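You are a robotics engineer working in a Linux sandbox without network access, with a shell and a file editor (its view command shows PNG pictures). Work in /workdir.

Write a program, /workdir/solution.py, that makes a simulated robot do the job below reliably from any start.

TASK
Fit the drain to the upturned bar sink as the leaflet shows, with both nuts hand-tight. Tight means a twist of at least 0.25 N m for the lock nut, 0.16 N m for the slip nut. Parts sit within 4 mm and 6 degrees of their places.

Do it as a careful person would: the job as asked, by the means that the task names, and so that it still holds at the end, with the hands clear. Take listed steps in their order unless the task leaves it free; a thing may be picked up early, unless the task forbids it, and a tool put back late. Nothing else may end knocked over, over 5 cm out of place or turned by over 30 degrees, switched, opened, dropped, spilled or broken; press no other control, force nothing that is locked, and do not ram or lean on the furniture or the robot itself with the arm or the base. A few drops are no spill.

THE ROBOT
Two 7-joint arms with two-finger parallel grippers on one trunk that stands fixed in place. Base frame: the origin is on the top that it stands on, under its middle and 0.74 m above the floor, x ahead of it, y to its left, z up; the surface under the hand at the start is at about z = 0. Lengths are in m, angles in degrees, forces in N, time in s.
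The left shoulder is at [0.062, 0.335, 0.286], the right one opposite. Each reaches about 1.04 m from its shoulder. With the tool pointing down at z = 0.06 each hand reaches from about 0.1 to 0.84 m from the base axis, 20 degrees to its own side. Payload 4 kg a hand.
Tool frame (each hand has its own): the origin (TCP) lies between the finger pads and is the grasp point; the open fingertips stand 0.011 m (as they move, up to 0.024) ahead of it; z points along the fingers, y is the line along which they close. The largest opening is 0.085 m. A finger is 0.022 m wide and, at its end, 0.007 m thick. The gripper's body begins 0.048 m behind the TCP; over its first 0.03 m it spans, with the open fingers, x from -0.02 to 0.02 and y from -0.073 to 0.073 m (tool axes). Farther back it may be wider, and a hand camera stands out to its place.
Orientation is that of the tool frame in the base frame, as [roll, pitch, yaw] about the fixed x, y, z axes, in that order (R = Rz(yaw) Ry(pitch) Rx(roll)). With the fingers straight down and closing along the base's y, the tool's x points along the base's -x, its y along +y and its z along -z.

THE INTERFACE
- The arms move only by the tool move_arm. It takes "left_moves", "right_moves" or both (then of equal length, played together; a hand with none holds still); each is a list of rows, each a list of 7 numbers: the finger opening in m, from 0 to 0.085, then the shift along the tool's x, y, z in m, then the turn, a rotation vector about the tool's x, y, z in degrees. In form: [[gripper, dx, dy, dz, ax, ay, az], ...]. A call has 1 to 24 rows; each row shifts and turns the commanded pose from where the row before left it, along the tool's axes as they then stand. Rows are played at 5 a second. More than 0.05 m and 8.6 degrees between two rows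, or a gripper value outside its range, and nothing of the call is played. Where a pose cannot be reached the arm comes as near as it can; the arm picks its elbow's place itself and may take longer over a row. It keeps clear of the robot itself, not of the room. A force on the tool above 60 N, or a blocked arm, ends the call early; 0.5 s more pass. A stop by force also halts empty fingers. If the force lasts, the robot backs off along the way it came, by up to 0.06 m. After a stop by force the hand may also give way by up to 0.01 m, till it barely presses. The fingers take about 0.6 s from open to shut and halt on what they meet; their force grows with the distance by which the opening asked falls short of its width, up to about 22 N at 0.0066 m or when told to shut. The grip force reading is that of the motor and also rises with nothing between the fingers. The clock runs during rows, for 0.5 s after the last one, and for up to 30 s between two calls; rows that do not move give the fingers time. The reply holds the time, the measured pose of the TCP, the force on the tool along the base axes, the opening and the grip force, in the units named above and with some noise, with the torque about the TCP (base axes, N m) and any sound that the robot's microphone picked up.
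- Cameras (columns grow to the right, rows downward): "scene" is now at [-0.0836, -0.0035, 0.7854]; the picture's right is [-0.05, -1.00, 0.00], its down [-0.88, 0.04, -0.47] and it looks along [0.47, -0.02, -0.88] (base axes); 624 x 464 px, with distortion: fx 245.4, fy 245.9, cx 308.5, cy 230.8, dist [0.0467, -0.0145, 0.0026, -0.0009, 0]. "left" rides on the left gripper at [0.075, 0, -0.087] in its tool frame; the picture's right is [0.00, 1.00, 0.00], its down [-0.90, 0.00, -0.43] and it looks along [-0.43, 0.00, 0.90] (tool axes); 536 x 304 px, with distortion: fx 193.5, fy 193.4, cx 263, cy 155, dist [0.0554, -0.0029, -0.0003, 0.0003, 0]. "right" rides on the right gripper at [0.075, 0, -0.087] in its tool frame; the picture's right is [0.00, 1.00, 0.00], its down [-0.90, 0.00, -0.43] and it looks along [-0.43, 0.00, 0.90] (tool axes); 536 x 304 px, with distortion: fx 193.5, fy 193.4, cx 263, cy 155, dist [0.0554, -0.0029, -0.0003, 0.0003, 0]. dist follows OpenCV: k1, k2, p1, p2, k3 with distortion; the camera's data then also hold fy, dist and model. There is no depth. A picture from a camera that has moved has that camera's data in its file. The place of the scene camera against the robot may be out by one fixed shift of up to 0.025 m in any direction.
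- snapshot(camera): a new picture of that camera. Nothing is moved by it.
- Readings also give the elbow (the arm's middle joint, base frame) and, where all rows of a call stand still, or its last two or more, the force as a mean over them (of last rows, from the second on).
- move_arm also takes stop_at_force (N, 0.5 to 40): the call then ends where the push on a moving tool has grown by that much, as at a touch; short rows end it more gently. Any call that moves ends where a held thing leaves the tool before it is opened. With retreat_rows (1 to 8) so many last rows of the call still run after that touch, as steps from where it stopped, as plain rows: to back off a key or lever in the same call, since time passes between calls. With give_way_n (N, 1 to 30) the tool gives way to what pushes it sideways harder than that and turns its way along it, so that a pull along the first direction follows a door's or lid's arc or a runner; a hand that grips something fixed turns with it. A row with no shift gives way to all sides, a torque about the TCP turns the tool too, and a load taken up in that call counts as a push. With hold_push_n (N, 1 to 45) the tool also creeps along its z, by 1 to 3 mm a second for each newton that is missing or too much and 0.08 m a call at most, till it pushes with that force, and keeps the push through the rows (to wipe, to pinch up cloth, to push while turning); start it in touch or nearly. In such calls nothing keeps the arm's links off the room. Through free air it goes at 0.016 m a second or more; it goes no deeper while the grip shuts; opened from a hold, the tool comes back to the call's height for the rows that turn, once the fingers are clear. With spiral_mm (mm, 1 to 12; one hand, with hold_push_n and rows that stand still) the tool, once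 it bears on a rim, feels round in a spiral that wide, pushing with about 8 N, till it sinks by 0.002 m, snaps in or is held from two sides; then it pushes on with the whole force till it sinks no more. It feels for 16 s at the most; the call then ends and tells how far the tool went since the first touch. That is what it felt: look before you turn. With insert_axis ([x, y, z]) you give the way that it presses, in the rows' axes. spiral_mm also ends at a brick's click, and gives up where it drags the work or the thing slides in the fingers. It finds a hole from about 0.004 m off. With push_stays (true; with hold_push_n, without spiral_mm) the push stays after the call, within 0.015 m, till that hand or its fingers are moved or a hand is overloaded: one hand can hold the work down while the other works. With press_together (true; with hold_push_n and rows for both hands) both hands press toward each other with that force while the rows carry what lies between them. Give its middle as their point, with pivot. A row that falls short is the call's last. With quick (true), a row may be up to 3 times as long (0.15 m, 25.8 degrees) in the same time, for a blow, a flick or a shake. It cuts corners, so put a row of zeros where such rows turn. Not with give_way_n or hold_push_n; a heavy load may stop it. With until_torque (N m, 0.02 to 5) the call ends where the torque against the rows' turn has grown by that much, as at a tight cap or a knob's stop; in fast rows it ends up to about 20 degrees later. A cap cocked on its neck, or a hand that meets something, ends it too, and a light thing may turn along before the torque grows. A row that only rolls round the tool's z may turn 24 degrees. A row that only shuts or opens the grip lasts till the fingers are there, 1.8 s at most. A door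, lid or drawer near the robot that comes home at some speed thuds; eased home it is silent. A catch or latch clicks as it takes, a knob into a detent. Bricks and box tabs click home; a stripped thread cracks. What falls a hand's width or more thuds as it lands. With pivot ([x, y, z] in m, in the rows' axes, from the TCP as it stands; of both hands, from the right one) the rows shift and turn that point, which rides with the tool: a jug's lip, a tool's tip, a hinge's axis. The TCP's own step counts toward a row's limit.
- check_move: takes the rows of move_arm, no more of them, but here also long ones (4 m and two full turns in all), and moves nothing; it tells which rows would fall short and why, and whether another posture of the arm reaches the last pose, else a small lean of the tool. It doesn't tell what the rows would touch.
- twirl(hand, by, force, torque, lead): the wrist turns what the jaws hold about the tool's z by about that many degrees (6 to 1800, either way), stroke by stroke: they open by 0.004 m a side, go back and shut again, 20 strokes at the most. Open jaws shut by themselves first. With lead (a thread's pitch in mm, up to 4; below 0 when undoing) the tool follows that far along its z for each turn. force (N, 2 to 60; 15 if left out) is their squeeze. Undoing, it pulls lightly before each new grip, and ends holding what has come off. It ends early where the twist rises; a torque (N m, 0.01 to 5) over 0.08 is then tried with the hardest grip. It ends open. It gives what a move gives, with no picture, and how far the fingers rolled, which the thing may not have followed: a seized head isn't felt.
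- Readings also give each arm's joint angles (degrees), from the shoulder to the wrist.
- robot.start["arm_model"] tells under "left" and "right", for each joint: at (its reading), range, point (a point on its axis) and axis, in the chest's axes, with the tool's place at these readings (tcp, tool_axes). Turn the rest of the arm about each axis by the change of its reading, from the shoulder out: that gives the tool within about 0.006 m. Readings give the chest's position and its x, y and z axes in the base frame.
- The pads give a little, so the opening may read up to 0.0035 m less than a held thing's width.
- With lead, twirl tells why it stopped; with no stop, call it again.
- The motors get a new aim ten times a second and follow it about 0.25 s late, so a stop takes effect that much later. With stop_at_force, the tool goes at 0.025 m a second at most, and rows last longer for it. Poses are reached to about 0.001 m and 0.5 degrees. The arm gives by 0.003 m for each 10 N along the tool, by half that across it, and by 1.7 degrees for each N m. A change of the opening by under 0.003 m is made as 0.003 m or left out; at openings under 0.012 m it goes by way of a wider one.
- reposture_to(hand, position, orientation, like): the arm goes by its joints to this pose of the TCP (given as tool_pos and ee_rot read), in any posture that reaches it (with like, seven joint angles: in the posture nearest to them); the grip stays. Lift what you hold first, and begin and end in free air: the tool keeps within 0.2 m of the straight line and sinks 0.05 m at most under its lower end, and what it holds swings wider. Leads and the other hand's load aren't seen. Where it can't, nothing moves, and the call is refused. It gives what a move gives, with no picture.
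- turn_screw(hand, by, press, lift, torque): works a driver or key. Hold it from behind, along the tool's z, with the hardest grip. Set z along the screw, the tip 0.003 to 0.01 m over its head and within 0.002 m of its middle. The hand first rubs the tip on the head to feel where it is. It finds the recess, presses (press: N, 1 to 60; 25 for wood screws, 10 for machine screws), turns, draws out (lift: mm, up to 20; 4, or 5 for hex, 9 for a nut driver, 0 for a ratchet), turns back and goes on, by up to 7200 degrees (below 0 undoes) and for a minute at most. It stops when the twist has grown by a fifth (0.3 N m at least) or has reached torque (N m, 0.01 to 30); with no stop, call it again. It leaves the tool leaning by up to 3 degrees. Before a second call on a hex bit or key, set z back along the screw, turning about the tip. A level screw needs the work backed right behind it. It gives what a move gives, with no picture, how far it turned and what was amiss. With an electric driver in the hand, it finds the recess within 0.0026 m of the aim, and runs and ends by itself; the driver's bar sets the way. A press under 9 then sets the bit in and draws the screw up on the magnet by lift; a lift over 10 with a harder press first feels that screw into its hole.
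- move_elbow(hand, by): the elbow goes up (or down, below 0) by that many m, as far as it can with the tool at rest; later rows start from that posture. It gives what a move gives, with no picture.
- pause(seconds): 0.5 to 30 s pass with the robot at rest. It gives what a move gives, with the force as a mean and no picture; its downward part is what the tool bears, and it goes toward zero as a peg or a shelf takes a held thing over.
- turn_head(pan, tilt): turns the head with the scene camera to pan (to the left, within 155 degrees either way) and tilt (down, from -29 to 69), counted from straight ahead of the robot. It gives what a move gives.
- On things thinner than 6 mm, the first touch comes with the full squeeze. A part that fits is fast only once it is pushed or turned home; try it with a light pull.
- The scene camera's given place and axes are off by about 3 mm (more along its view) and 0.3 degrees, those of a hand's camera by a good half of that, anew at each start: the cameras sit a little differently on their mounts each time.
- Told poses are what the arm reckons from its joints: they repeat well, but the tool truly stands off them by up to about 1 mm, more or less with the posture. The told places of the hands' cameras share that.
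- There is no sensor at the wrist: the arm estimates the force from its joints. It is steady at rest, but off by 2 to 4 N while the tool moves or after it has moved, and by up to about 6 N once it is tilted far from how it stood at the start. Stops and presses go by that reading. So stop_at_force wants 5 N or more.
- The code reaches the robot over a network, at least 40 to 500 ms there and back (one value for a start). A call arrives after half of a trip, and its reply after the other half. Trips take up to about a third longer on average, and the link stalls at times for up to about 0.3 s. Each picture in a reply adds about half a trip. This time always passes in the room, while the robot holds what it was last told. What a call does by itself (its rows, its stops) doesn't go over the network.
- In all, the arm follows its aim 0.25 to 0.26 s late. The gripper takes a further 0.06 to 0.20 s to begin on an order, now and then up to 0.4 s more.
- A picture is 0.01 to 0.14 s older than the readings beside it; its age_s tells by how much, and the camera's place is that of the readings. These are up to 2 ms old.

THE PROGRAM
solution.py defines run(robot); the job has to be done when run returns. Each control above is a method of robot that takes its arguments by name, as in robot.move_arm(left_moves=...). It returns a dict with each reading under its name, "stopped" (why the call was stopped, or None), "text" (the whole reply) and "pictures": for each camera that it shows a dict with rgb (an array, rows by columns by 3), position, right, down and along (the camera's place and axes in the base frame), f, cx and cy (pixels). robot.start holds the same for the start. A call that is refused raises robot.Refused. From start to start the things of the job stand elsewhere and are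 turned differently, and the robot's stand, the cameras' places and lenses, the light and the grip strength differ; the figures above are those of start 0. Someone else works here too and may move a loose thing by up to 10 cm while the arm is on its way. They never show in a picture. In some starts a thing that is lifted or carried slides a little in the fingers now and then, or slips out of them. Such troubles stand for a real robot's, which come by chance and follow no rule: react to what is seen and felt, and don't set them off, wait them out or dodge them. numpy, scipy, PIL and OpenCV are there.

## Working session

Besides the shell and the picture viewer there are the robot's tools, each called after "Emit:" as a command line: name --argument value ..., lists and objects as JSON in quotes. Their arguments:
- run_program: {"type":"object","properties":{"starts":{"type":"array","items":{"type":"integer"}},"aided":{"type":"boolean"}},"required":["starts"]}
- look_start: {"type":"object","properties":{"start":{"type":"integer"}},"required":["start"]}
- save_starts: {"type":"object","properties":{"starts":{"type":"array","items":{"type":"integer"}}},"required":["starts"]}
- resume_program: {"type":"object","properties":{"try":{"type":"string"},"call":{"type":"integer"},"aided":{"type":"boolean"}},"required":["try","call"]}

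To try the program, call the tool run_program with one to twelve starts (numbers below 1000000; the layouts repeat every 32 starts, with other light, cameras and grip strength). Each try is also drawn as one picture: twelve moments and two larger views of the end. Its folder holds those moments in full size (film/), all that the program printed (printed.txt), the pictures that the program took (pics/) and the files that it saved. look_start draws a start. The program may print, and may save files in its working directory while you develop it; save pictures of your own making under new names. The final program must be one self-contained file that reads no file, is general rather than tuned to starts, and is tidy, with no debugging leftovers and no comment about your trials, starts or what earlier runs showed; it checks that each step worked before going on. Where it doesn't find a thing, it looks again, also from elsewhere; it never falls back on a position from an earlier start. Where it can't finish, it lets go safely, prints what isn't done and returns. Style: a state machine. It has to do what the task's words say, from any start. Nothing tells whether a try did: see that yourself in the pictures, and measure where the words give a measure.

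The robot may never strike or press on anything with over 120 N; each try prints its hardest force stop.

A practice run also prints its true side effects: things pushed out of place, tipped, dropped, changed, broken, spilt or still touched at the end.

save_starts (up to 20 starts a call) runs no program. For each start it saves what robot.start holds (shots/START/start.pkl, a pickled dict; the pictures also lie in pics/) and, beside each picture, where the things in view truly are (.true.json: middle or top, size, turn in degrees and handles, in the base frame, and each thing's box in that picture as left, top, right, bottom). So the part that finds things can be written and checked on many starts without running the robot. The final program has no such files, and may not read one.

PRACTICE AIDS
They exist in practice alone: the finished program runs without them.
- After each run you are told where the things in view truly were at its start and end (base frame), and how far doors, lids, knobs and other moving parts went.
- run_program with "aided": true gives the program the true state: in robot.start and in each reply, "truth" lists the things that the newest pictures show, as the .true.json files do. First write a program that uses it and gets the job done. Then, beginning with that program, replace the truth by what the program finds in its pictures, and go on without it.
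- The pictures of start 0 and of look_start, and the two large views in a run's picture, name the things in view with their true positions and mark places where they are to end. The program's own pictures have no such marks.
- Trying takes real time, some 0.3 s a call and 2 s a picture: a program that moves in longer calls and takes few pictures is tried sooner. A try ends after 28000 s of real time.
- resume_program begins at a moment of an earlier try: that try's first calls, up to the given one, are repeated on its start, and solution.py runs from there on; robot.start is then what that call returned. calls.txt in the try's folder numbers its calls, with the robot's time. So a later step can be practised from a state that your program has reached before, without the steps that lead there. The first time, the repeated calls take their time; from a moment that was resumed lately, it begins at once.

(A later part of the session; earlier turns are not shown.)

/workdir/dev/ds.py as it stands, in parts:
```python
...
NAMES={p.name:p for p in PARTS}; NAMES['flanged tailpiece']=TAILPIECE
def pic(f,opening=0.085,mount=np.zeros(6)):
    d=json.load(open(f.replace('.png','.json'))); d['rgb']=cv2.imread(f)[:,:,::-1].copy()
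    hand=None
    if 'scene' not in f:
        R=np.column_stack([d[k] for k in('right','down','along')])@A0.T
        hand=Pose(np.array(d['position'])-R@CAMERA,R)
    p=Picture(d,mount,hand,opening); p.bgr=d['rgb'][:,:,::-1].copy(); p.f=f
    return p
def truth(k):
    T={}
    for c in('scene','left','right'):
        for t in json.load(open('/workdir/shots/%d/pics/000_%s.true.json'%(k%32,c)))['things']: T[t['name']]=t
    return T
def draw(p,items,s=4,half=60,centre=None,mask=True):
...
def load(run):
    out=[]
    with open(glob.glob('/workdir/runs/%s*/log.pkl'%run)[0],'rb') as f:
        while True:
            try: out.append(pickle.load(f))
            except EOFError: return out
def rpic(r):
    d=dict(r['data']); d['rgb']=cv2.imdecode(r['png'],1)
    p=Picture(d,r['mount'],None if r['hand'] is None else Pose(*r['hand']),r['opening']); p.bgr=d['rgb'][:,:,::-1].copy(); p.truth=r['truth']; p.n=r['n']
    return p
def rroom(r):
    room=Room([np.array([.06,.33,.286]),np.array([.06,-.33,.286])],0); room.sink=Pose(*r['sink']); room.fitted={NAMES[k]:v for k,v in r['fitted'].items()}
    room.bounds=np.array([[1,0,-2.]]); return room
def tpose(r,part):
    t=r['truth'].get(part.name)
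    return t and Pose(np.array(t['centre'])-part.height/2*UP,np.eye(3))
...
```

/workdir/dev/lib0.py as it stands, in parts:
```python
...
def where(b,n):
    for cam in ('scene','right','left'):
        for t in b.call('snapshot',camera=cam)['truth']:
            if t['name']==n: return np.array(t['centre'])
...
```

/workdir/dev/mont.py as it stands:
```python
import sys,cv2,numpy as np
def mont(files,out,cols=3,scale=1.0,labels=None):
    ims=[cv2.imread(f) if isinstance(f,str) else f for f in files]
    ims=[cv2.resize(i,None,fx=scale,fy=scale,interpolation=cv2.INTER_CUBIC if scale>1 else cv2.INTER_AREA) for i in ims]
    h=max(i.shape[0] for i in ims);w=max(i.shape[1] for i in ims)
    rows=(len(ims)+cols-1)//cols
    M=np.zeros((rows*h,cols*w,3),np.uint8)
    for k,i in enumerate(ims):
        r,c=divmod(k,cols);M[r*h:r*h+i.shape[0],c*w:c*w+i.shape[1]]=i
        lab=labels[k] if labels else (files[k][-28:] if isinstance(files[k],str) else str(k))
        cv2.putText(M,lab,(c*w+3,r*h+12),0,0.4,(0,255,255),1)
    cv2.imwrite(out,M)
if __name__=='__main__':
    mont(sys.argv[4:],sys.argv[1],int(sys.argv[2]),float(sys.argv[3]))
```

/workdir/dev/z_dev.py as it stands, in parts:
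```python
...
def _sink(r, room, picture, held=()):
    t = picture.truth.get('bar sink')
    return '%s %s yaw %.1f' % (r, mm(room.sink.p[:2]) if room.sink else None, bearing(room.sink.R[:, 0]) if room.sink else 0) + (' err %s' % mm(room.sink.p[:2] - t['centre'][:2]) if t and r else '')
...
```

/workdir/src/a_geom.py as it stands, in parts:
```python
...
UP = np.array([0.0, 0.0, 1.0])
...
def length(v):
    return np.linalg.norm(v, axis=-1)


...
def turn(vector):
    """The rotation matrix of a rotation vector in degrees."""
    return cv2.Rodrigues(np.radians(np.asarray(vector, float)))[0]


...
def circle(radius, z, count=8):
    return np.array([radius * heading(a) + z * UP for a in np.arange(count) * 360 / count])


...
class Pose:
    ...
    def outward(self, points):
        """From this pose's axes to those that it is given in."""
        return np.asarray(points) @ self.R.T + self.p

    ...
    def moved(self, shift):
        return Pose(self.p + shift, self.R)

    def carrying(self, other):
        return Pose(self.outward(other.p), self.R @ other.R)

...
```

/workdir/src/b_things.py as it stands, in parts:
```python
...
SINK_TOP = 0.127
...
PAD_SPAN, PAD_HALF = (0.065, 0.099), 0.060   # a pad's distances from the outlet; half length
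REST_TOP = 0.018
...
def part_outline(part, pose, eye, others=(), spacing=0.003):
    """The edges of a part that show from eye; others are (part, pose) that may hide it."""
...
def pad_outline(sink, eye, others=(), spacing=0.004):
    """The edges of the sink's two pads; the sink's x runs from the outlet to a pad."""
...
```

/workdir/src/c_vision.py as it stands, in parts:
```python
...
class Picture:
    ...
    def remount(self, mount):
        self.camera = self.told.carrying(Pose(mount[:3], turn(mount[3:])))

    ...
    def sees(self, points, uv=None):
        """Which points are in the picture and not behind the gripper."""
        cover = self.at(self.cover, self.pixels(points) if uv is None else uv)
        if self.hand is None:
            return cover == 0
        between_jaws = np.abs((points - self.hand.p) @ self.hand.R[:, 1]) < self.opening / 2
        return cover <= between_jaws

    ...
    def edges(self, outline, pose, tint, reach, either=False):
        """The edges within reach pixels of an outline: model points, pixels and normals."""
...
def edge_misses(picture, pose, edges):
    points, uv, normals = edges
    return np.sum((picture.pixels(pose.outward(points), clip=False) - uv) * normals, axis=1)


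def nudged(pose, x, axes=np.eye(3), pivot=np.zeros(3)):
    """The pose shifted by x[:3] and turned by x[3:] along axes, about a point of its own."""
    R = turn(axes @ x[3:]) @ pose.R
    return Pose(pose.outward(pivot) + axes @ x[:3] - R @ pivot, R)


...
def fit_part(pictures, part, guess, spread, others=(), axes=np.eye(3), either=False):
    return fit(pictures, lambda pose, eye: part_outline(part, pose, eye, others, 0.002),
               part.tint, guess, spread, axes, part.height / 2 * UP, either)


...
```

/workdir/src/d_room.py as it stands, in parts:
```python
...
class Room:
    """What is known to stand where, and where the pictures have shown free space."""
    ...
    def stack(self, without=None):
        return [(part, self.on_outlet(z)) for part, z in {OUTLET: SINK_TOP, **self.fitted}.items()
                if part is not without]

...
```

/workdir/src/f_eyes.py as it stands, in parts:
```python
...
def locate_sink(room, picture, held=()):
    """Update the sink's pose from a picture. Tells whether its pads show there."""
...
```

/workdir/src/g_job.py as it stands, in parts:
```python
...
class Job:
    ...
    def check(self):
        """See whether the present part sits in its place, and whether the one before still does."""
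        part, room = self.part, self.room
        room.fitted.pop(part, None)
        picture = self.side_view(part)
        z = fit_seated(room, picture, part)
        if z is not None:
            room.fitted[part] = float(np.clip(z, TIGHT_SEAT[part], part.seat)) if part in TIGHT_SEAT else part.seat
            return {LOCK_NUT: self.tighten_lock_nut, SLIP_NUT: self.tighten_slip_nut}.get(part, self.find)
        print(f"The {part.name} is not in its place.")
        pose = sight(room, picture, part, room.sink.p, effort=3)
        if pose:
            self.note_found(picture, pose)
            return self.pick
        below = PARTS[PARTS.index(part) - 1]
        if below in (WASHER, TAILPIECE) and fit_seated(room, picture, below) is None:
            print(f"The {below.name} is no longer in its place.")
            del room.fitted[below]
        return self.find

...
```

```bash
cd /workdir && for r in 022_start2 022_start7; do grep -v "locate_sink True\|travel\|^==" runs/$r/printed.txt | cut -c1-150 | head -95; echo; done
```

```text
    28 calibrate 3 views [-1.2, 0.7, 2.4] [-0.02 -0.    0.02] sink [360.2, -29.2]
    55 calibrate 3 views [-0.5, 0.1, 3.5] [ 0.    0.03 -0.02] sink [360.2, -29.0]
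    62 right feel_toward False left [0.4, 0.4, 0.3] F [-0.3, 0.8, -0.7]
    64 right grasp opening 0.0116 force 20.0 held [-1.6, 48.5, 22.3] slant 16
    held [0.6, -0.5, -0.5] 0
    held [0.6, -0.5, -0.5] 0
    held [0.8, -0.8, -0.0] 0
    77 right feel_toward False left [-0.8, -0.9, 1.0] F [0.7, 0.7, 0.0] foot 0.1604
    seated ([0.359, -0.029, 0.129], [0.127, 0.13], 0)
    93 right feel_toward False left [0.1, -0.1, 1.0] F [-0.4, 0.3, 0.5]
    95 right grasp opening 0.0125 force 19.8 held [0.1, 48.5, 21.0] slant 8
    held [1.3, 0.0, -0.0] 0
    held [1.1, 0.7, 0.6] 0
    held [0.4, -0.5, 0.2] 0
    110 right feel_toward False left [-0.7, -0.6, -0.1] F [0.3, 0.9, 0.3] foot 0.1633
    seated ([0.359, -0.029, 0.131], [0.13, 0.132], 0)
    142 left feel_toward False left [-0.1, -0.3, -0.3] F [1.4, 1.3, 0.8]
    144 left grasp opening 0.0580 force 19.6 held [0.4, 0.0, 53.3] slant -0
    held [0.1, -0.0, 0.1] 0
    held [0.1, -0.0, 0.1] 0
    held [-0.1, 0.1, -0.2] 0
    158 left feel_toward False left [-0.5, 1.0, -4.1] F [-1.2, -1.0, 9.1] foot 0.1321
    seated ([0.36, -0.03, 0.153], [0.131, 0.174], 0)
    180 right feel_toward False left [0.1, 0.4, -0.4] F [0.7, 0.0, 0.5]
    183 right grasp opening 0.0575 force 19.4 held [-0.1, 0.0, 20.4] slant 0
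    held [-0.7, 0.4, -0.1] 0
    held [-0.8, 0.4, -0.2] 0
    held [-0.1, 0.9, 1.0] 0
     >> 197 move_arm ['stopped in row 8 (right hand): the force on the tool changed by as much as was asked; the commanded pose now l']
    197 right feel_toward True left [-0.1, 0.3, -4.0] F [0.1, 0.1, -0.1] foot 0.1830
    seated ([0.36, -0.029, 0.187], [0.183, 0.192], 0)
    210 right feel_toward False left [-0.0, -0.3, -0.1] F [0.4, -0.4, 0.7]
     >> 211 twirl ['fingers rolled: 360.0', 'strokes: 3']
    215 right feel_toward False left [0.6, -0.1, 0.2] F [0.3, -1.0, 0.4]
     >> 216 twirl ['fingers rolled: 360.0', 'strokes: 3']
    220 right feel_toward False left [0.4, 0.0, -0.2] F [1.6, -0.7, 0.2]
     >> 221 twirl ['fingers rolled: 360.0', 'strokes: 3']
    226 right feel_toward False left [-0.4, -0.4, 0.1] F [0.4, -0.7, -0.1]
     >> 227 twirl ['fingers rolled: 360.0', 'strokes: 3']
    231 right feel_toward False left [-0.2, 0.3, 0.3] F [1.3, 0.1, 0.4]
     >> 232 twirl ['fingers rolled: 41.0', 'strokes: 2', 'stopped: the twist at the wrist rose to the torque asked for']
    seated ([0.36, -0.029, 0.178], [0.174, 0.183], 0)
    248 right feel_toward False left [0.2, -0.1, 0.3] F [-0.1, 0.6, 0.4]
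    250 right grasp opening 0.0344 force 19.8 held [-0.2, 0.0, 28.1] slant 0
    held [-0.1, 0.3, 0.3] 0
    held [-0.1, 0.3, 0.3] 0
    held [0.1, 0.1, 0.6] 0
     >> 265 move_arm ['stopped in row 5 (right hand): the force on the tool changed by as much as was asked; the commanded pose now l']
    265 right feel_toward True left [0.4, 0.2, -3.5] F [-0.8, -0.5, 0.5] foot 0.1905
    seated ([0.359, -0.028, 0.196], [0.191, 0.202], 0)
    283 right feel_toward False left [0.3, 0.3, -0.3] F [-0.1, 0.3, 0.4]
    285 right grasp opening 0.0368 force 19.4 held [7.0, 0.0, 69.2] slant -8
    held [-0.9, 0.0, -0.1] 0
    held [-0.6, -0.2, -0.3] 0
    held [-0.7, 0.1, 0.3] 0
     >> 299 move_arm ['stopped in row 7 (right hand): the force on the tool changed by as much as was asked; the commanded pose now l']
    299 right feel_toward True left [0.2, 0.1, -4.0] F [-0.5, -0.6, 2.2] foot 0.1950
    seated ([0.36, -0.028, 0.233], [0.195, 0.271], 0)
     >> check  short: row 15 (row 15: joint 6 at its end (1 is at the shoulder); short by 0.043 m and 5.0 degrees; another posture of the arm reaches 
    326 left feel_toward False left [0.4, -0.1, 0.3] F [0.9, 1.2, 1.2]
    328 left grasp opening 0.0568 force 19.7 held [-0.4, 0.0, 24.2] slant 8
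    held [0.3, 0.2, -0.3] 0
    held [0.2, 1.0, 0.2] 0
    held [0.4, 0.8, -0.3] 0
    343 left feel_toward False left [0.9, -0.0, 0.6] F [1.3, 0.9, 0.9] foot 0.2066
    seated ([0.36, -0.029, 0.199], [0.192, 0.207], 0)
    357 left feel_toward False left [-0.2, -0.4, 0.1] F [-0.1, 1.7, 1.7]
    360 left stroke 100 False opening 0.0575 M [0.31, -0.49, 0.0] F [-0.6, 1.1, 0.1]
    363 locate_sink False [360.4, -28.5] yaw 90.5
Setback: the sink does not show under the hand.
    seated ([0.359, -0.028, 0.199], [0.191, 0.206], 0)
    379 left feel_toward False left [0.1, 0.3, -0.1] F [-0.6, 1.2, 1.3]
    382 left stroke 100 False opening 0.0573 M [0.18, -0.31, -0.06] F [-3.2, 2.7, 0.3]
    385 locate_sink False [359.5, -27.4] yaw 90.4
Setback: the sink does not show under the hand.
    seated ([0.357, -0.026, 0.198], [0.19, 0.205], 0)
    401 left feel_toward False left [0.6, 0.0, -0.2] F [0.2, 1.3, 0.3]
    405 left stroke 100 False opening 0.0580 M [0.14, -0.34, -0.05] F [-4.6, 2.5, -0.6]
    408 locate_sink False [358.1, -25.6] yaw 90.1
Setback: the sink does not show under the hand.
    seated ([0.356, -0.024, 0.197], [0.19, 0.205], 0)
    424 left feel_toward False left [0.1, 0.1, -1.0] F [0.5, 1.2, 1.1]
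    428 left stroke 100 False opening 0.0580 M [0.46, -0.23, 0.04] F [-3.6, 1.2, 0.4]
    431 locate_sink False [357.1, -24.0] yaw 90.0
Setback: the sink does not show under the hand.
    seated ([0.355, -0.023, 0.197], [0.189, 0.204], 0)
    447 left feel_toward False left [0.8, 0.3, -0.4] F [0.3, 1.6, 1.3]
    450 left stroke 100 False opening 0.0568 M [0.33, -0.34, -0.1] F [-1.4, 4.1, 1.1]
    453 locate_sink False [355.5, -22.5] yaw 90.0
Setback: the sink does not show under the hand.
    seated ([0.352, -0.022, 0.196], [0.189, 0.204], 0)
    469 left feel_toward False left [0.6, -0.3, 0.0] F [0.4, 0.8, 1.8]
    473 left stroke 100 False opening 0.0580 M [0.51, -0.3, -0.05] F [-4.3, 0.4, 0.6]
    476 locate_sink False [352.6, -21.2] yaw 89.9
Setback: the sink does not show under the hand.

    29 calibrate 3 views [0.4, -0.7, 0.6] [ 0.05 -0.02  0.01] sink [290.0, -234.5]
    41 right feel_toward False left [0.2, -0.4, 0.3] F [0.2, 2.6, 2.5]
    43 right grasp opening 0.0116 force 23.1 held [-0.8, -48.5, 21.6] slant -8
    held [-0.0, 0.8, 0.0] 0
    held [-0.0, 0.8, -0.1] 0
    held [0.0, 1.1, 0.0] 0
    58 right feel_toward False left [-0.1, 0.3, -1.0] F [1.1, 1.4, 2.5] foot 0.1637
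    seated ([0.29, -0.232, 0.129], [0.127, 0.13], 0)
    75 right feel_toward False left [-0.7, -0.4, 0.3] F [0.1, 2.3, 2.2]
    78 right grasp opening 0.0125 force 22.6 held [-0.6, 48.5, 21.5] slant -8
    held [-0.9, 0.1, 0.6] 0
    held [-1.0, -0.0, 0.8] 0
    held [-0.4, 0.4, 0.8] 0
    92 right feel_toward False left [0.2, 0.2, 0.2] F [-0.6, 2.8, 3.3] foot 0.1625
    seated ([0.291, -0.232, 0.131], [0.13, 0.132], 0)
    116 right feel_toward False left [0.5, -0.8, -0.2] F [0.0, 3.6, 2.9]
    119 right grasp opening 0.0571 force 23.2 held [-0.6, 0.0, 52.2] slant 0
    held [-0.6, -0.2, 0.2] 0
    held [-0.6, -0.3, 0.2] 0
    held [-1.0, 0.0, -0.4] 0
     >> 133 move_arm ['stopped in row 24 (right hand): the force on the tool changed by as much as was asked; the commanded pose now ']
    133 right feel_toward True left [0.1, -0.5, -4.0] F [-0.1, 1.7, 2.1] foot 0.1320
    seated ([0.29, -0.233, 0.153], [0.132, 0.174], 0)
    158 right feel_toward False left [-0.4, 0.1, 0.1] F [-1.4, 2.0, 3.2]
Setback: the jaws did not close on the lock nut.
    171 right feel_toward False left [0.2, -0.2, 0.3] F [-1.0, 2.7, 0.7]
    173 right grasp opening 0.0571 force 23.1 held [3.7, 0.0, 23.1] slant -16
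    held [-0.7, 0.3, 0.4] 0
    held [-0.0, -0.2, -0.3] 0
    held [0.0, -0.2, 0.1] 0
     >> 187 move_arm ['stopped in row 8 (right hand): the force on the tool changed by as much as was asked; the commanded pose now l']
    187 right feel_toward True left [0.1, -0.2, -3.6] F [0.3, 0.6, 1.7] foot 0.1826
    seated ([0.29, -0.234, 0.187], [0.183, 0.192], 0)
    199 right feel_toward False left [-0.3, 0.2, 0.5] F [-0.2, 1.1, 0.6]
     >> 200 twirl ['fingers rolled: 360.0', 'strokes: 4']
    204 right feel_toward False left [0.0, -0.2, 0.3] F [-1.6, 0.2, 2.1]
     >> 205 twirl ['fingers rolled: 360.0', 'strokes: 4']
    209 right feel_toward False left [-0.2, 0.1, -0.0] F [-2.0, 1.5, 2.5]
     >> 210 twirl ['fingers rolled: 360.0', 'strokes: 4']
    214 right feel_toward False left [-0.1, 0.2, 0.5] F [0.5, 2.2, -0.8]
     >> 215 twirl ['fingers rolled: 360.0', 'strokes: 4']
    220 right feel_toward False left [-0.5, -0.5, -0.3] F [-1.7, 2.5, -1.0]
     >> 221 twirl ['fingers rolled: 2.0', 'strokes: 2', 'stopped: the twist at the wrist rose to the torque asked for']
    seated ([0.291, -0.235, 0.178], [0.174, 0.183], 0)
    256 calibrate 3 views [-1.2, -0.6, -1.2] [-0.04  0.05  0.02] sink [292.0, -236.2]
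    268 left feel_toward False left [0.2, 0.7, 0.2] F [0.7, -0.6, -1.2]
    270 left grasp opening 0.0343 force 22.7 held [10.7, 0.0, 29.1] slant -32
     >> check  m and 1.0 degrees; no clear posture reaches the last pose from here; it does with the tool turned by [-12.0, -3.0, -8.0] degrees about 
     >> check 7, 18, 19, 20, 21, 22 (row 9: the arm would meet the robot's body; short by 0.014 m and 2.0 degrees; another posture of the arm reaches 
    held [1.0, 0.4, 0.4] 0
     >> 284 move_arm ['stopped in row 1 (left hand): the held thing left the tool; the commanded pose is now the measured one']
Setback: the tailpiece washer slipped out of the jaws.
    seated ([0.337, -0.289, 0.135], [0.126, 0.144], 7)
The tailpiece washer is not in its place.
    301 right feel_toward False left [-0.1, 0.0, -0.3] F [0.2, 0.4, 2.6]
    303 right grasp opening 0.0343 force 22.6 held [-0.7, 0.0, 31.7] slant 0
    held [-0.2, -0.0, -3.4] 6
    held [-0.4, 0.1, -2.4] 6
    held [-1.1, 0.7, -3.2] 6
    316 right feel_toward False left [0.7, -0.9, -0.8] F [-1.7, 3.2, 4.4] foot 0.1878
    seated ([0.291, -0.236, 0.196], [0.191, 0.202], 0)
    346 left feel_toward False left [-0.8, -0.1, 0.2] F [-0.4, -0.1, 0.2]
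    348 left grasp opening 0.0373 force 22.6 held [16.2, 0.0, 68.4] slant -16
     >> check , 10, 11, 12, 13, 14, 15 (row 7: the arm would meet the other arm; short by 0.022 m and 0.0 degrees; another posture of the arm reaches 
     >> check 8, 9, 10, 11, 12, 13, 14 (row 7: the arm would meet the other arm; short by 0.022 m and 0.0 degrees; another posture of the arm reaches 
     >> check , 15, 16, 17, 18, 19, 20 (row 7: the arm would meet the other arm; short by 0.022 m and 0.0 degrees; another posture of the arm reaches 
     >> check , 14, 15, 16, 17, 18, 19 (row 7: the arm would meet the other arm; short by 0.022 m and 0.0 degrees; another posture of the arm reaches 
     >> check , 10, 11, 12, 13, 14, 15 (row 7: the arm would meet the other arm; short by 0.022 m and 0.0 degrees; another posture of the arm reaches 
     >> check , 16, 17, 18, 19, 20, 21 (row 7: the arm would meet the other arm; short by 0.022 m and 0.0 degrees; another posture of the arm reaches 
     >> check 8, 9, 10, 11, 12, 13, 14 (row 7: the arm would meet the other arm; short by 0.022 m and 0.0 degrees; another posture of the arm reaches 
     >> check , 13, 14, 15, 16, 17, 18 (row 7: the arm would meet the other arm; short by 0.022 m and 0.0 degrees; another posture of the arm reaches 
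Setback: the left hand has no way to where it is needed.
    361 left feel_toward False left [-0.4, -0.2, 0.3] F [0.7, -0.8, 0.4] foot 0.0007
    373 left feel_toward False left [0.1, -0.1, -0.4] F [0.5, 1.0, 0.7]
    375 left grasp opening 0.0373 force 22.9 held [-6.4, 0.0, 69.0] slant 8
    held [-0.2, -0.2, 0.1] 0
    held [0.1, -0.3, 0.1] 0
    held [0.8, 0.1, -0.4] 0
    390 left feel_toward False left [0.7, 0.1, -3.6] F [-1.6, -1.1, 3.8] foot 0.1946
    seated ([0.292, -0.235, 0.233], [0.195, 0.271], 0)
     >> check  would fall short: row 2 (row 2: the arm would meet the other arm; short by 0.017 m and 0.0 degrees; another posture of the arm reaches 
    421 right feel_toward False left [0.5, 0.1, -0.3] F [-1.3, 1.6, 2.5]
    423 right grasp opening 0.0581 force 22.5 held [4.9, 0.0, 25.1] slant -16
    held [-0.1, 0.3, -0.5] 0
    held [-0.1, 0.3, -0.5] 0
    held [0.6, 0.1, 0.0] 0
    436 right feel_toward False left [0.5, 0.8, -1.1] F [-1.8, 1.8, 2.3] foot 0.2110
    seated ([0.291, -0.235, 0.199], [0.192, 0.207], 0)
     >> check 0, 11, 12, 13, 14, 15 (row 1: the arm would meet the robot's body; short by 0.042 m and 9.0 degrees; another posture of the arm reaches 
    457 left feel_toward False left [-0.7, -0.5, 0.1] F [1.8, -0.1, -2.2]
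    460 left stroke 100 False opening 0.0581 M [-0.28, 0.03, -0.25] F [-1.3, -1.4, -0.8]
    467 left stroke 100 False opening 0.0571 M [-0.29, 0.14, -0.26] F [1.5, -0.6, -0.6]
    474 left stroke 100 False opening 0.0581 M [-0.33, -0.07, -0.21] F [0.5, -0.5, -1.6]
    477 locate_sink False [291.2, -234.1] yaw 134.8
Setback: the sink does not show under the hand.
```

```bash
cd /workdir && cat > dev/t.py <<'E'
import sys;sys.path.insert(0,'dev')
from ds import *
L={r['n']:r for r in load('022_start2')}; M={r['n']:r for r in load('022_start7')}
ims=[];lab=[]
for r in (L[690],L[700],M[648],M[658],M[678],M[693]):
    p=rpic(r); room=rroom(r)
    ims.append(draw(p,[(pad_outline(room.sink,p.camera.p,room.stack()),room.sink)],1,None)); lab.append(str(r['n']))
mont(ims,'dev/m.png',2,1.3,lab)
E
python3 dev/t.py
```

```text
(no output)
```

View /workdir/dev/m.png

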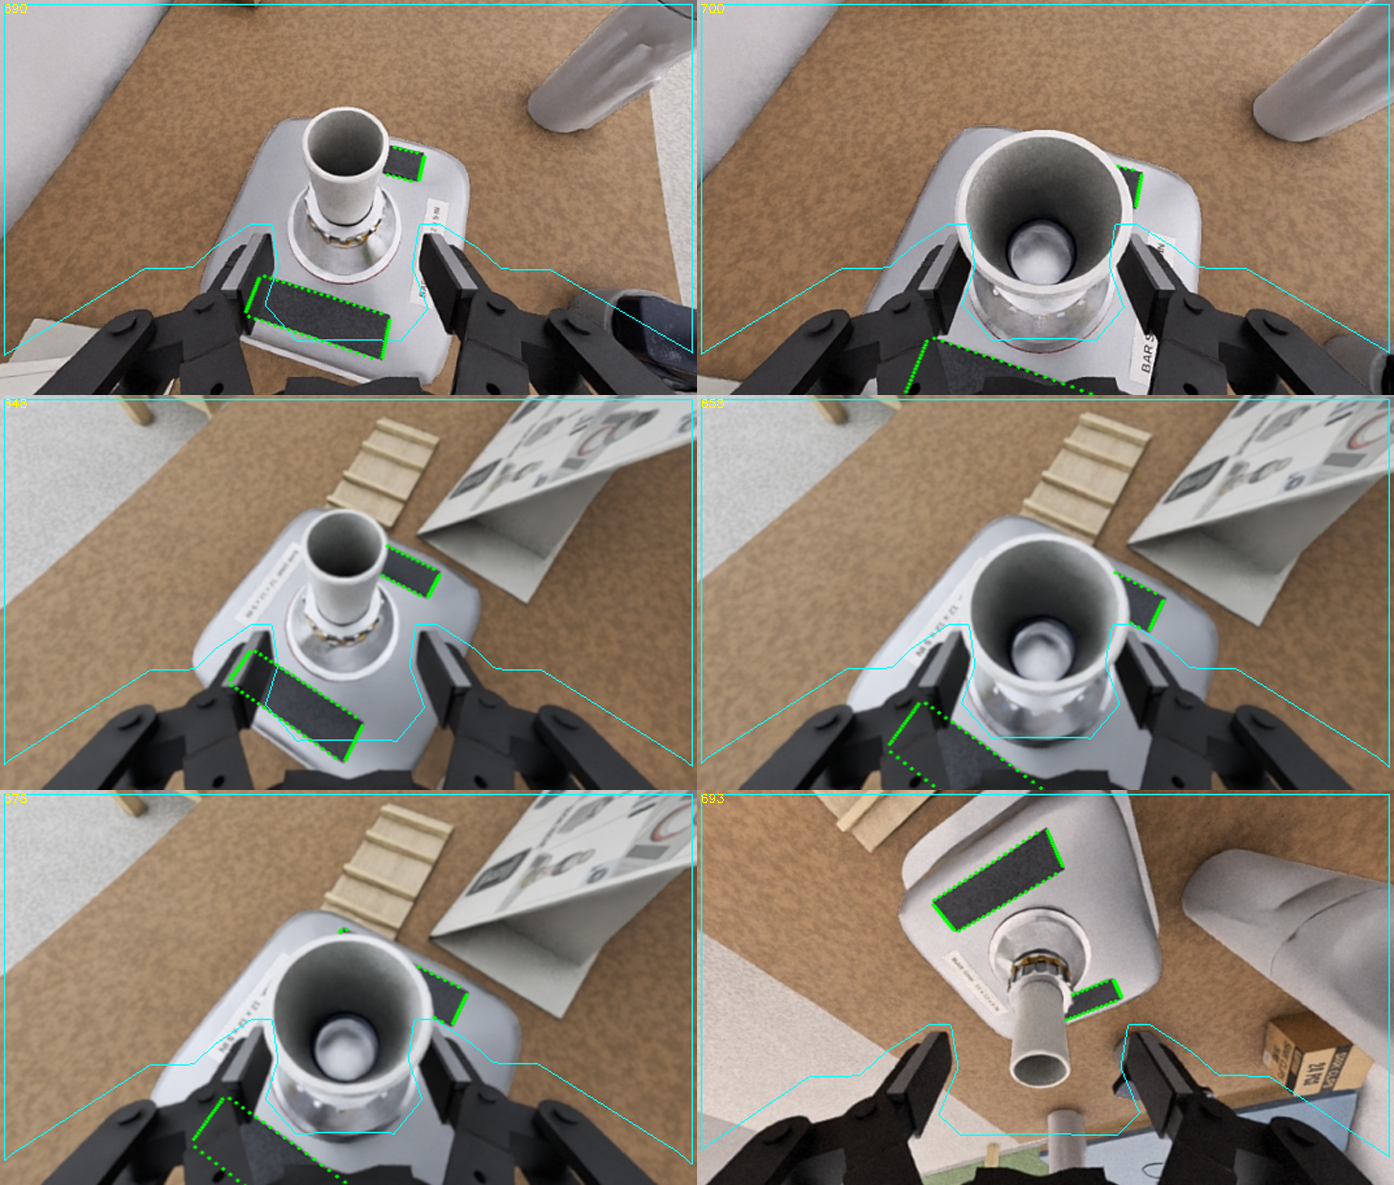

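```bash
cd /workdir && cat > dev/cal.py <<'E'
import sys;sys.path.insert(0,'dev')
from ds import *
from scipy.optimize import least_squares
RUNS=sys.argv[2:]
part=globals()[sys.argv[1]]
recs=[r for run in RUNS for r in load(run) if r['hand'] is not None and np.any(r['mount']) and part.name in r['truth'] and r['truth'][part.name]['tilt']==0]
radii=sorted(set(part.profile[:,0])); zs=sorted(set(part.profile[:,1]))
data=[]
for r in recs:
    T=tpose(r,part); held=r['load'] and r['part']==part.name
    if held: T.p[2]=Pose(*r['hand']).outward(r['held'][0])[2]
    elif T.p[2]<0.01: T.p[2]=0
    elif abs(T.p[2]-REST_TOP)<0.003: T.p[2]=REST_TOP
    else: continue
    p=rpic(r)
    d=length(p.camera.p-T.p)
    if d>0.33 or p.sees(T.p+circle(part.radius,0)).mean()<0.6: continue
    pose,m=fit_part([p],part,T,(0.002,0.002,1e-6,1e-3,1e-3,1e-3),either=held)
    o=part_outline(part,pose,p.camera.p,(),0.002)
    e=p.edges(o,pose,part.tint,2,held)
    free=np.array([o.free[np.argmin(length(o.points-q))] for q in e[0]])
    data.append((p,pose,e,free,held,d,m))
print(len(data),'pictures; matches',[(round(d[5],2),'h'*d[4],round(d[6],2)) for d in data])
def model(pts,x):
    r=length(pts[:,:2]); r2=np.interp(r,radii,np.array(radii)+x[:len(radii)]); z2=np.interp(pts[:,2],zs,np.array(zs)+np.r_[0,x[len(radii):len(radii)+len(zs)-1]])
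    return np.column_stack([pts[:,:2]*(r2/r)[:,None],z2])
n=len(radii)+len(zs)-1
def res(x):
    out=[]
    for k,(p,pose,e,free,held,d,m) in enumerate(data):
        out.append(edge_misses(p,pose.moved(np.r_[x[n+2+2*k:n+4+2*k],0]*1e-3),(model(e[0],x*1e-3),e[1],e[2]))+np.where(free,x[n]*(not held),x[n+1]))
    return np.concatenate(out+[x[:n]*2,x[n:n+2]*2])
s=least_squares(res,np.zeros(n+2+2*len(data)),loss='cauchy',f_scale=0.5)
print('radii',np.round(np.array(radii)*1000,1),'->',np.round(np.array(radii)*1000+s.x[:len(radii)],1))
print('z',np.round(np.array(zs[1:])*1000,1),'->',np.round(np.array(zs[1:])*1000+s.x[len(radii):n],1),'dilation free/inner',np.round(s.x[n:n+2],2),'rms',np.median(np.abs(s.fun)).round(2))
sel=[d for d in data if not d[4]][:: max(1,len([d for d in data if not d[4]])//3)][:3]+[d for d in data if d[4]][::3][:3]
mont([draw(p,[(part_outline(part,pose,p.camera.p,(),0.004),pose)],5,45 if not held else 45,None,False) for p,pose,e,free,held,d,m in sel],'dev/m.png',3,1)
E
for p in GASKET RING SHELL LOCK_NUT WASHER SLIP_NUT TAILPIECE; do echo $p; python3 dev/cal.py $p 020 022_start2 022_start7; cp dev/m.png /tmp/m_$p.png; done
```

```text
GASKET
10 pictures; matches [(np.float64(0.27), '', np.float64(0.98)), (np.float64(0.2), '', np.float64(0.96)), (np.float64(0.14), 'h', np.float64(0.92)), (np.float64(0.27), '', np.float64(0.98)), (np.float64(0.2), '', np.float64(0.98)), (np.float64(0.27), '', np.float64(0.98)), (np.float64(0.21), '', np.float64(0.96)), (np.float64(0.14), 'h', np.float64(0.93)), (np.float64(0.14), 'h', np.float64(0.93)), (np.float64(0.14), 'h', np.float64(0.92))]
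radii [43. 54.] -> [43.  53.7]
z [3.] -> [3.2] dilation free/inner [0.12 0.  ] rms 0.16
RING
16 pictures; matches [(np.float64(0.29), '', np.float64(0.98)), (np.float64(0.27), '', np.float64(0.98)), (np.float64(0.2), '', np.float64(0.98)), (np.float64(0.14), 'h', np.float64(0.96)), (np.float64(0.14), 'h', np.float64(0.96)), (np.float64(0.32), '', np.float64(0.98)), (np.float64(0.27), '', np.float64(0.98)), (np.float64(0.2), '', np.float64(0.98)), (np.float64(0.14), 'h', np.float64(0.95)), (np.float64(0.29), '', np.float64(0.98)), (np.float64(0.3), '', np.float64(0.98)), (np.float64(0.28), '', np.float64(0.98)), (np.float64(0.21), '', np.float64(0.98)), (np.float64(0.14), 'h', np.float64(0.93)), (np.float64(0.14), 'h', np.float64(0.92)), (np.float64(0.14), 'h', np.float64(0.93))]
radii [43. 54.] -> [43.  53.9]
z [2.] -> [1.7] dilation free/inner [0.1 0. ] rms 0.18
SHELL
13 pictures; matches [(np.float64(0.28), '', np.float64(0.86)), (np.float64(0.22), '', np.float64(0.88)), (np.float64(0.15), 'h', np.float64(0.79)), (np.float64(0.29), '', np.float64(0.88)), (np.float64(0.23), '', np.float64(0.84)), (np.float64(0.16), 'h', np.float64(0.7)), (np.float64(0.16), 'h', np.float64(0.71)), (np.float64(0.16), 'h', np.float64(0.76)), (np.float64(0.29), '', np.float64(0.87)), (np.float64(0.23), '', np.float64(0.83)), (np.float64(0.16), 'h', np.float64(0.71)), (np.float64(0.16), 'h', np.float64(0.69)), (np.float64(0.16), 'h', np.float64(0.69))]
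radii [23.8 28.5 49.  53.5] -> [23.9 28.7 49.  52.8]
z [ 6. 34. 42.] -> [ 4.3 33.6 42.2] dilation free/inner [ 0.33 -0.06] rms 0.26
LOCK_NUT
23 pictures; matches [(np.float64(0.33), '', np.float64(0.87)), (np.float64(0.21), '', np.float64(0.81)), (np.float64(0.29), '', np.float64(0.78)), (np.float64(0.22), '', np.float64(0.7)), (np.float64(0.2), '', np.float64(0.72)), (np.float64(0.29), '', np.float64(0.84)), (np.float64(0.21), '', np.float64(0.7)), (np.float64(0.29), '', np.float64(0.74)), (np.float64(0.22), '', np.float64(0.68)), (np.float64(0.29), '', np.float64(0.8)), (np.float64(0.2), '', np.float64(0.75)), (np.float64(0.29), '', np.float64(0.8)), (np.float64(0.2), '', np.float64(0.76)), (np.float64(0.13), 'h', np.float64(0.55)), (np.float64(0.13), 'h', np.float64(0.52)), (np.float64(0.13), 'h', np.float64(0.56)), (np.float64(0.29), '', np.float64(0.7)), (np.float64(0.2), '', np.float64(0.74)), (np.float64(0.3), '', np.float64(0.67)), (np.float64(0.2), '', np.float64(0.67)), (np.float64(0.13), 'h', np.float64(0.7)), (np.float64(0.13), 'h', np.float64(0.71)), (np.float64(0.13), 'h', np.float64(0.65))]
radii [23.2 26.2] -> [24.2 27.2]
z [9.] -> [8.8] dilation free/inner [0.84 0.59] rms 0.39
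WASHER
21 pictures; matches [(np.float64(0.29), '', np.float64(0.77)), (np.float64(0.2), '', np.float64(0.67)), (np.float64(0.33), '', np.float64(0.63)), (np.float64(0.29), '', np.float64(0.78)), (np.float64(0.21), '', np.float64(0.81)), (np.float64(0.21), '', np.float64(0.84)), (np.float64(0.29), '', np.float64(0.97)), (np.float64(0.21), '', np.float64(0.84)), (np.float64(0.29), '', np.float64(0.96)), (np.float64(0.21), '', np.float64(0.84)), (np.float64(0.27), '', np.float64(0.64)), (np.float64(0.29), '', np.float64(0.81)), (np.float64(0.2), '', np.float64(0.84)), (np.float64(0.14), 'h', np.float64(0.38)), (np.float64(0.14), 'h', np.float64(0.37)), (np.float64(0.13), 'h', np.float64(0.31)), (np.float64(0.26), '', np.float64(0.65)), (np.float64(0.28), '', np.float64(0.62)), (np.float64(0.29), '', np.float64(0.65)), (np.float64(0.2), '', np.float64(0.63)), (np.float64(0.14), 'h', np.float64(0.41))]
radii [14.5 17.  22. ] -> [15.  16.9 22.5]
z [ 2.  4. 12.] -> [ 1.8  3.2 10.7] dilation free/inner [-0.04 -0.16] rms 0.21
SLIP_NUT
26 pictures; matches [(np.float64(0.32), '', np.float64(0.93)), (np.float64(0.33), '', np.float64(0.97)), (np.float64(0.26), '', np.float64(0.91)), (np.float64(0.32), '', np.float64(0.97)), (np.float64(0.26), '', np.float64(0.96)), (np.float64(0.32), '', np.float64(0.98)), (np.float64(0.26), '', np.float64(0.94)), (np.float64(0.32), '', np.float64(0.97)), (np.float64(0.31), '', np.float64(0.96)), (np.float64(0.31), '', np.float64(0.93)), (np.float64(0.31), '', np.float64(0.82)), (np.float64(0.29), '', np.float64(0.97)), (np.float64(0.2), '', np.float64(0.87)), (np.float64(0.13), 'h', np.float64(0.78)), (np.float64(0.13), 'h', np.float64(0.77)), (np.float64(0.13), 'h', np.float64(0.72)), (np.float64(0.32), '', np.float64(0.96)), (np.float64(0.28), '',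 np.float64(0.87)), (np.float64(0.25), '', np.float64(0.91)), (np.float64(0.28), '', np.float64(0.97)), (np.float64(0.32), '', np.float64(0.99)), (np.float64(0.29), '', np.float64(0.98)), (np.float64(0.2), '', np.float64(0.68)), (np.float64(0.13), 'h', np.float64(0.66)), (np.float64(0.13), 'h', np.float64(0.67)), (np.float64(0.13), 'h', np.float64(0.61))]
radii [19.7 23.2 26.5] -> [19.7 23.2 26.5]
z [12. 15.] -> [12.  15.7] dilation free/inner [0.44 0.54] rms 0.3
TAILPIECE
20 pictures; matches [(np.float64(0.32), '', np.float64(0.55)), (np.float64(0.33), '', np.float64(0.88)), (np.float64(0.25), '', np.float64(0.67)), (np.float64(0.24), '', np.float64(0.87)), (np.float64(0.31), '', np.float64(0.95)), (np.float64(0.31), '', np.float64(0.85)), (np.float64(0.25), '', np.float64(0.44)), (np.float64(0.25), '', np.float64(0.85)), (np.float64(0.29), '', np.float64(0.91)), (np.float64(0.24), '', np.float64(0.86)), (np.float64(0.17), 'h', np.float64(0.58)), (np.float64(0.17), 'h', np.float64(0.62)), (np.float64(0.17), 'h', np.float64(0.52)), (np.float64(0.29), '', np.float64(0.77)), (np.float64(0.24), '', np.float64(0.81)), (np.float64(0.29), '', np.float64(0.9)), (np.float64(0.25), '', np.float64(0.93)), (np.float64(0.18), 'h', np.float64(0.7)), (np.float64(0.18), 'h', np.float64(0.7)), (np.float64(0.18), 'h', np.float64(0.76))]
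radii [17.2 19.  22. ] -> [16.6 18.8 22. ]
z [ 2. 76.] -> [ 2.  76.2] dilation free/inner [0.14 0.61] rms 0.22
```

View /workdir/dev/m.png

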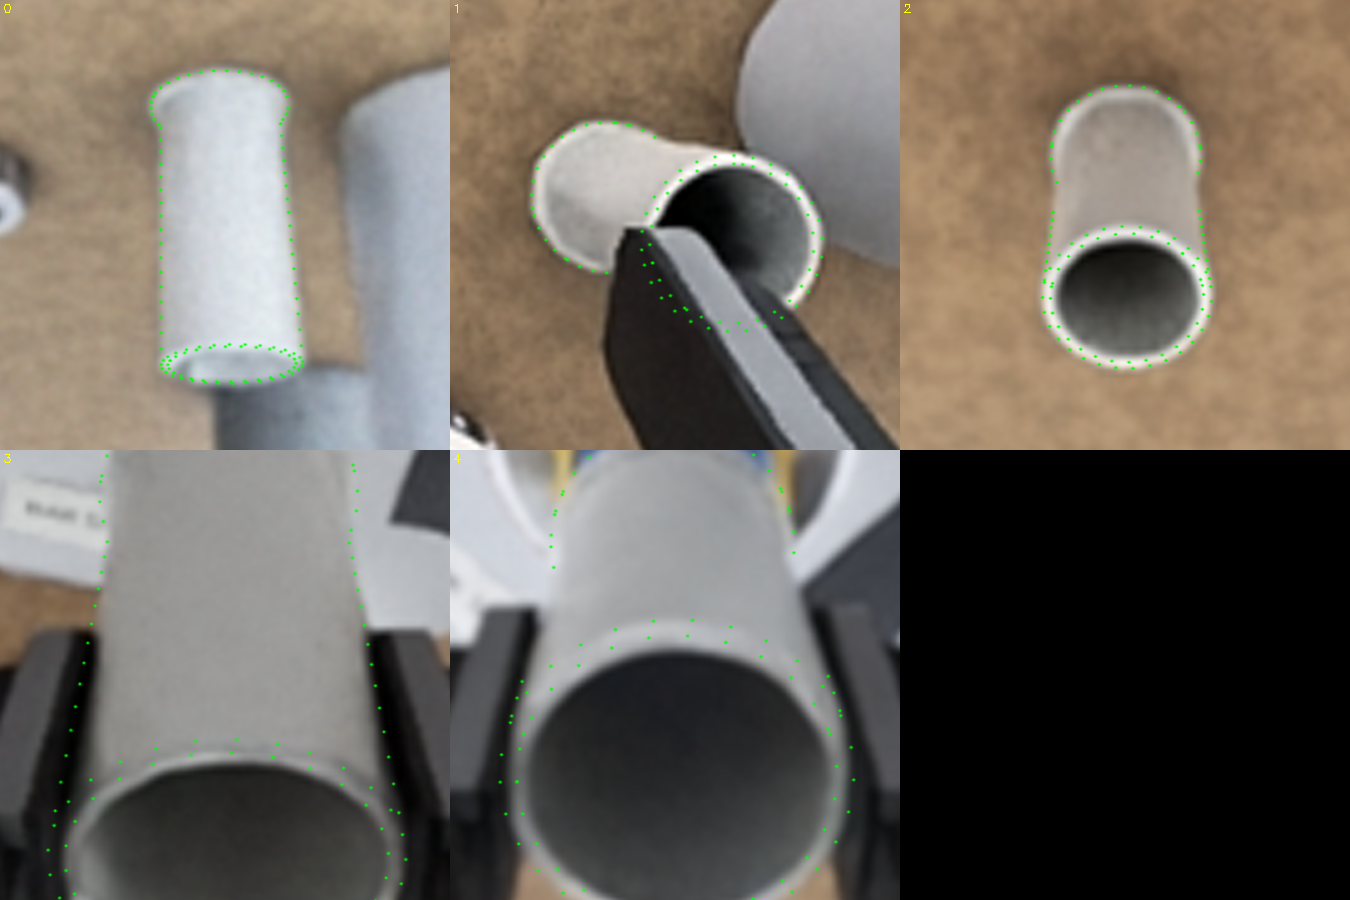

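```bash
cd /workdir && cat > dev/calpad.py <<'E'
import sys;sys.path.insert(0,'dev')
from ds import *
from scipy.optimize import least_squares
from scipy.sparse import lil_matrix
data=[];cams={}
def add(p,room,true,key,sig):
    if not locate_sink(room,p): return
    o=pad_outline(room.sink,p.camera.p,room.stack(),0.004)
    e=p.edges(o,room.sink,'dark',1.5)
    if len(e[0])<60: return
    data.append((p,Pose(np.array([*true[:2],SINK_TOP]),room.sink.R),e,cams.setdefault(key,len(cams)),sig))
for k in range(32):
    T=truth(k)['bar sink']
    for h in ('left','right'):
        p=pic('shots/%d/pics/000_%s.png'%(k,h)); room=Room([],0); room.sink=Pose(np.array([*T['centre'][:2],SINK_TOP]),turn(T['yaw']*UP))
        if p.sees(room.sink.p+circle(.1,0)).all(): add(p,room,T['centre'],(k,h),0.4)
print(len(data))
for run in sys.argv[1:]:
    R=[r for r in load(run) if r['hand'] is not None and 'bar sink' in r['truth'] and r['state'] in('find','pick','place','check','confirm','tighten_lock_nut') and length(r['hand'][0][:2]-r['sink'][0][:2])<0.1 and not r['load']]
    for r in R[:22]:
        p=rpic(r); add(p,rroom(r),r['truth']['bar sink']['centre'],(run,r['arm']),0.5)
print(len(data),len(cams))
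N=4; C=7*len(cams)
def res(x,split=False):
    out=[]
    for k,(p,S,e,c,sig) in enumerate(data):
        m=x[N+7*c:N+7*c+7]; p.remount(np.r_[m[:3]*1e-3,m[3:6]]); s=x[N+C+3*k:N+C+3*k+3]
        pts=e[0].copy(); ax=np.abs(pts[:,0])
        pts[:,0]=np.sign(pts[:,0])*(ax+np.interp(ax,PAD_SPAN,x[:2]*1e-3)); pts[:,1]*=1+x[2]*1e-3/PAD_HALF; pts[:,2]+=x[3]*1e-3
        r=edge_misses(p,nudged(S,np.r_[s[:2]*1e-3,0,0,0,s[2]]),(pts,e[1],e[2]))+m[6]
        out.append(np.r_[r/0.5,s[:2]/sig])
    for c in range(len(cams)): out.append(x[N+7*c:N+7*c+7]/[1.2,1.2,2.5,.15,.15,.15,.3])
    return out if split else np.concatenate(out)
x0=np.zeros(N+C+3*len(data)); parts=res(x0,True); J=lil_matrix((sum(map(len,parts)),len(x0))); i=0
for k,r in enumerate(parts):
    if k<len(data): c=data[k][3]; J[i:i+len(r),:N]=1; J[i:i+len(r),N+7*c:N+7*c+7]=1; J[i:i+len(r),N+C+3*k:N+C+3*k+3]=1
    else: c=k-len(data); J[i:i+len(r),N+7*c:N+7*c+7]=1
    i+=len(r)
s=least_squares(res,x0,jac_sparsity=J,x_scale='jac',loss='soft_l1',max_nfev=40)
print('inner outer half height',np.round(s.x[:4]+np.r_[PAD_SPAN,PAD_HALF,0]*1000,2),'med',np.median(np.abs(s.fun))*.5)
M=s.x[N:N+C].reshape(-1,7); print('mean',M.mean(0).round(2),'sd',M.std(0).round(2))
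for key,c in cams.items():
    if isinstance(key[0],str): print(key,M[c].round(2))
E
python3 dev/calpad.py 020 022_start2 022_start7
```

```text
12
78 18
inner outer half height [64.72 98.43 59.59  0.73] med 0.1356106671824065
mean [ 0.87  0.3   0.83  0.   -0.01  0.01  0.11] sd [1.3  0.82 1.8  0.11 0.15 0.09 0.1 ]
('020', 'left') [ 1.11  1.54  1.87  0.2  -0.01  0.04  0.23]
('020', 'right') [0.18 0.43 3.98 0.23 0.2  0.15 0.07]
('022_start2', 'left') [-1.51  0.68  2.71  0.01  0.14  0.27  0.21]
('022_start2', 'right') [0.11 0.75 4.07 0.04 0.08 0.07 0.17]
('022_start7', 'right') [-0.46 -0.98  0.72 -0.05 -0.05  0.03  0.27]
('022_start7', 'left') [-1.46 -0.04 -0.53  0.05  0.1  -0.01  0.06]
```

```bash
cd /workdir && cat > dev/t.py <<'E'
import sys;sys.path.insert(0,'dev')
from ds import *
ims=[];lab=[]
for run,name in (('022_start2','tailpiece'),('022_start7','tailpiece'),('022_start2','tailpiece washer'),('022_start2','slip nut'),('022_start7','slip nut'),('022_start2','lock shell')):
    r=[r for r in load(run) if r['load'] and r['part']==name][-1]; p=rpic(r); part=NAMES[name]
    pose=p.hand.carrying(Pose(*r['held'])); print(r['mount'].round(4),pose.p.round(4),r['truth'][name])
    ims.append(draw(p,[(part_outline(part,pose,p.camera.p,(),0.004),pose)],4,70,None,False)); lab.append(run+name)
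mont(ims,'dev/m.png',3,1,lab)
E
python3 dev/t.py
```

```text
[-0.0005  0.0001  0.0035  0.0049  0.0321 -0.0232] [ 0.3592 -0.0279  0.2153] {'name': 'flanged tailpiece', 'centre': [0.36, -0.028, 0.253], 'size': [0.044, 0.044, 0.076], 'yaw': 59.0, 'tilt': 0, 'foot_top_z': [0.215, 0.292]}
[-0.0012 -0.0006 -0.0012 -0.04    0.0494  0.0239] [ 0.2928 -0.2358  0.2146] {'name': 'flanged tailpiece', 'centre': [0.292, -0.236, 0.253], 'size': [0.044, 0.044, 0.076], 'yaw': 102.0, 'tilt': 0, 'foot_top_z': [0.215, 0.291]}
[-0.0005  0.0001  0.0035  0.0049  0.0321 -0.0232] [ 0.3601 -0.0269  0.2046] {'name': 'tailpiece washer', 'centre': [0.36, -0.027, 0.21], 'size': [0.044, 0.044, 0.012], 'yaw': -70.0, 'tilt': 0, 'foot_top_z': [0.205, 0.216]}
[-0.0012  0.0007  0.0024 -0.0186 -0.0042  0.0181] [ 0.3605 -0.0282  0.2832] {'name': 'slip nut', 'centre': [0.36, -0.029, 0.291], 'size': [0.058, 0.058, 0.015], 'yaw': 102.0, 'tilt': 0, 'foot_top_z': [0.283, 0.299]}
[ 0.0004 -0.0007  0.0006  0.0517 -0.0223  0.0108] [ 0.2906 -0.2369  0.2825] {'name': 'slip nut', 'centre': [0.29, -0.237, 0.29], 'size': [0.058, 0.058, 0.015], 'yaw': 176.0, 'tilt': 0, 'foot_top_z': [0.282, 0.298]}
[-0.0012  0.0007  0.0024 -0.0186 -0.0042  0.0181] [ 0.3599 -0.0289  0.2048] {'name': 'lock shell', 'centre': [0.36, -0.029, 0.226], 'size': [0.107, 0.107, 0.042], 'yaw': 179.0, 'tilt': 0, 'foot_top_z': [0.205, 0.247]}
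```

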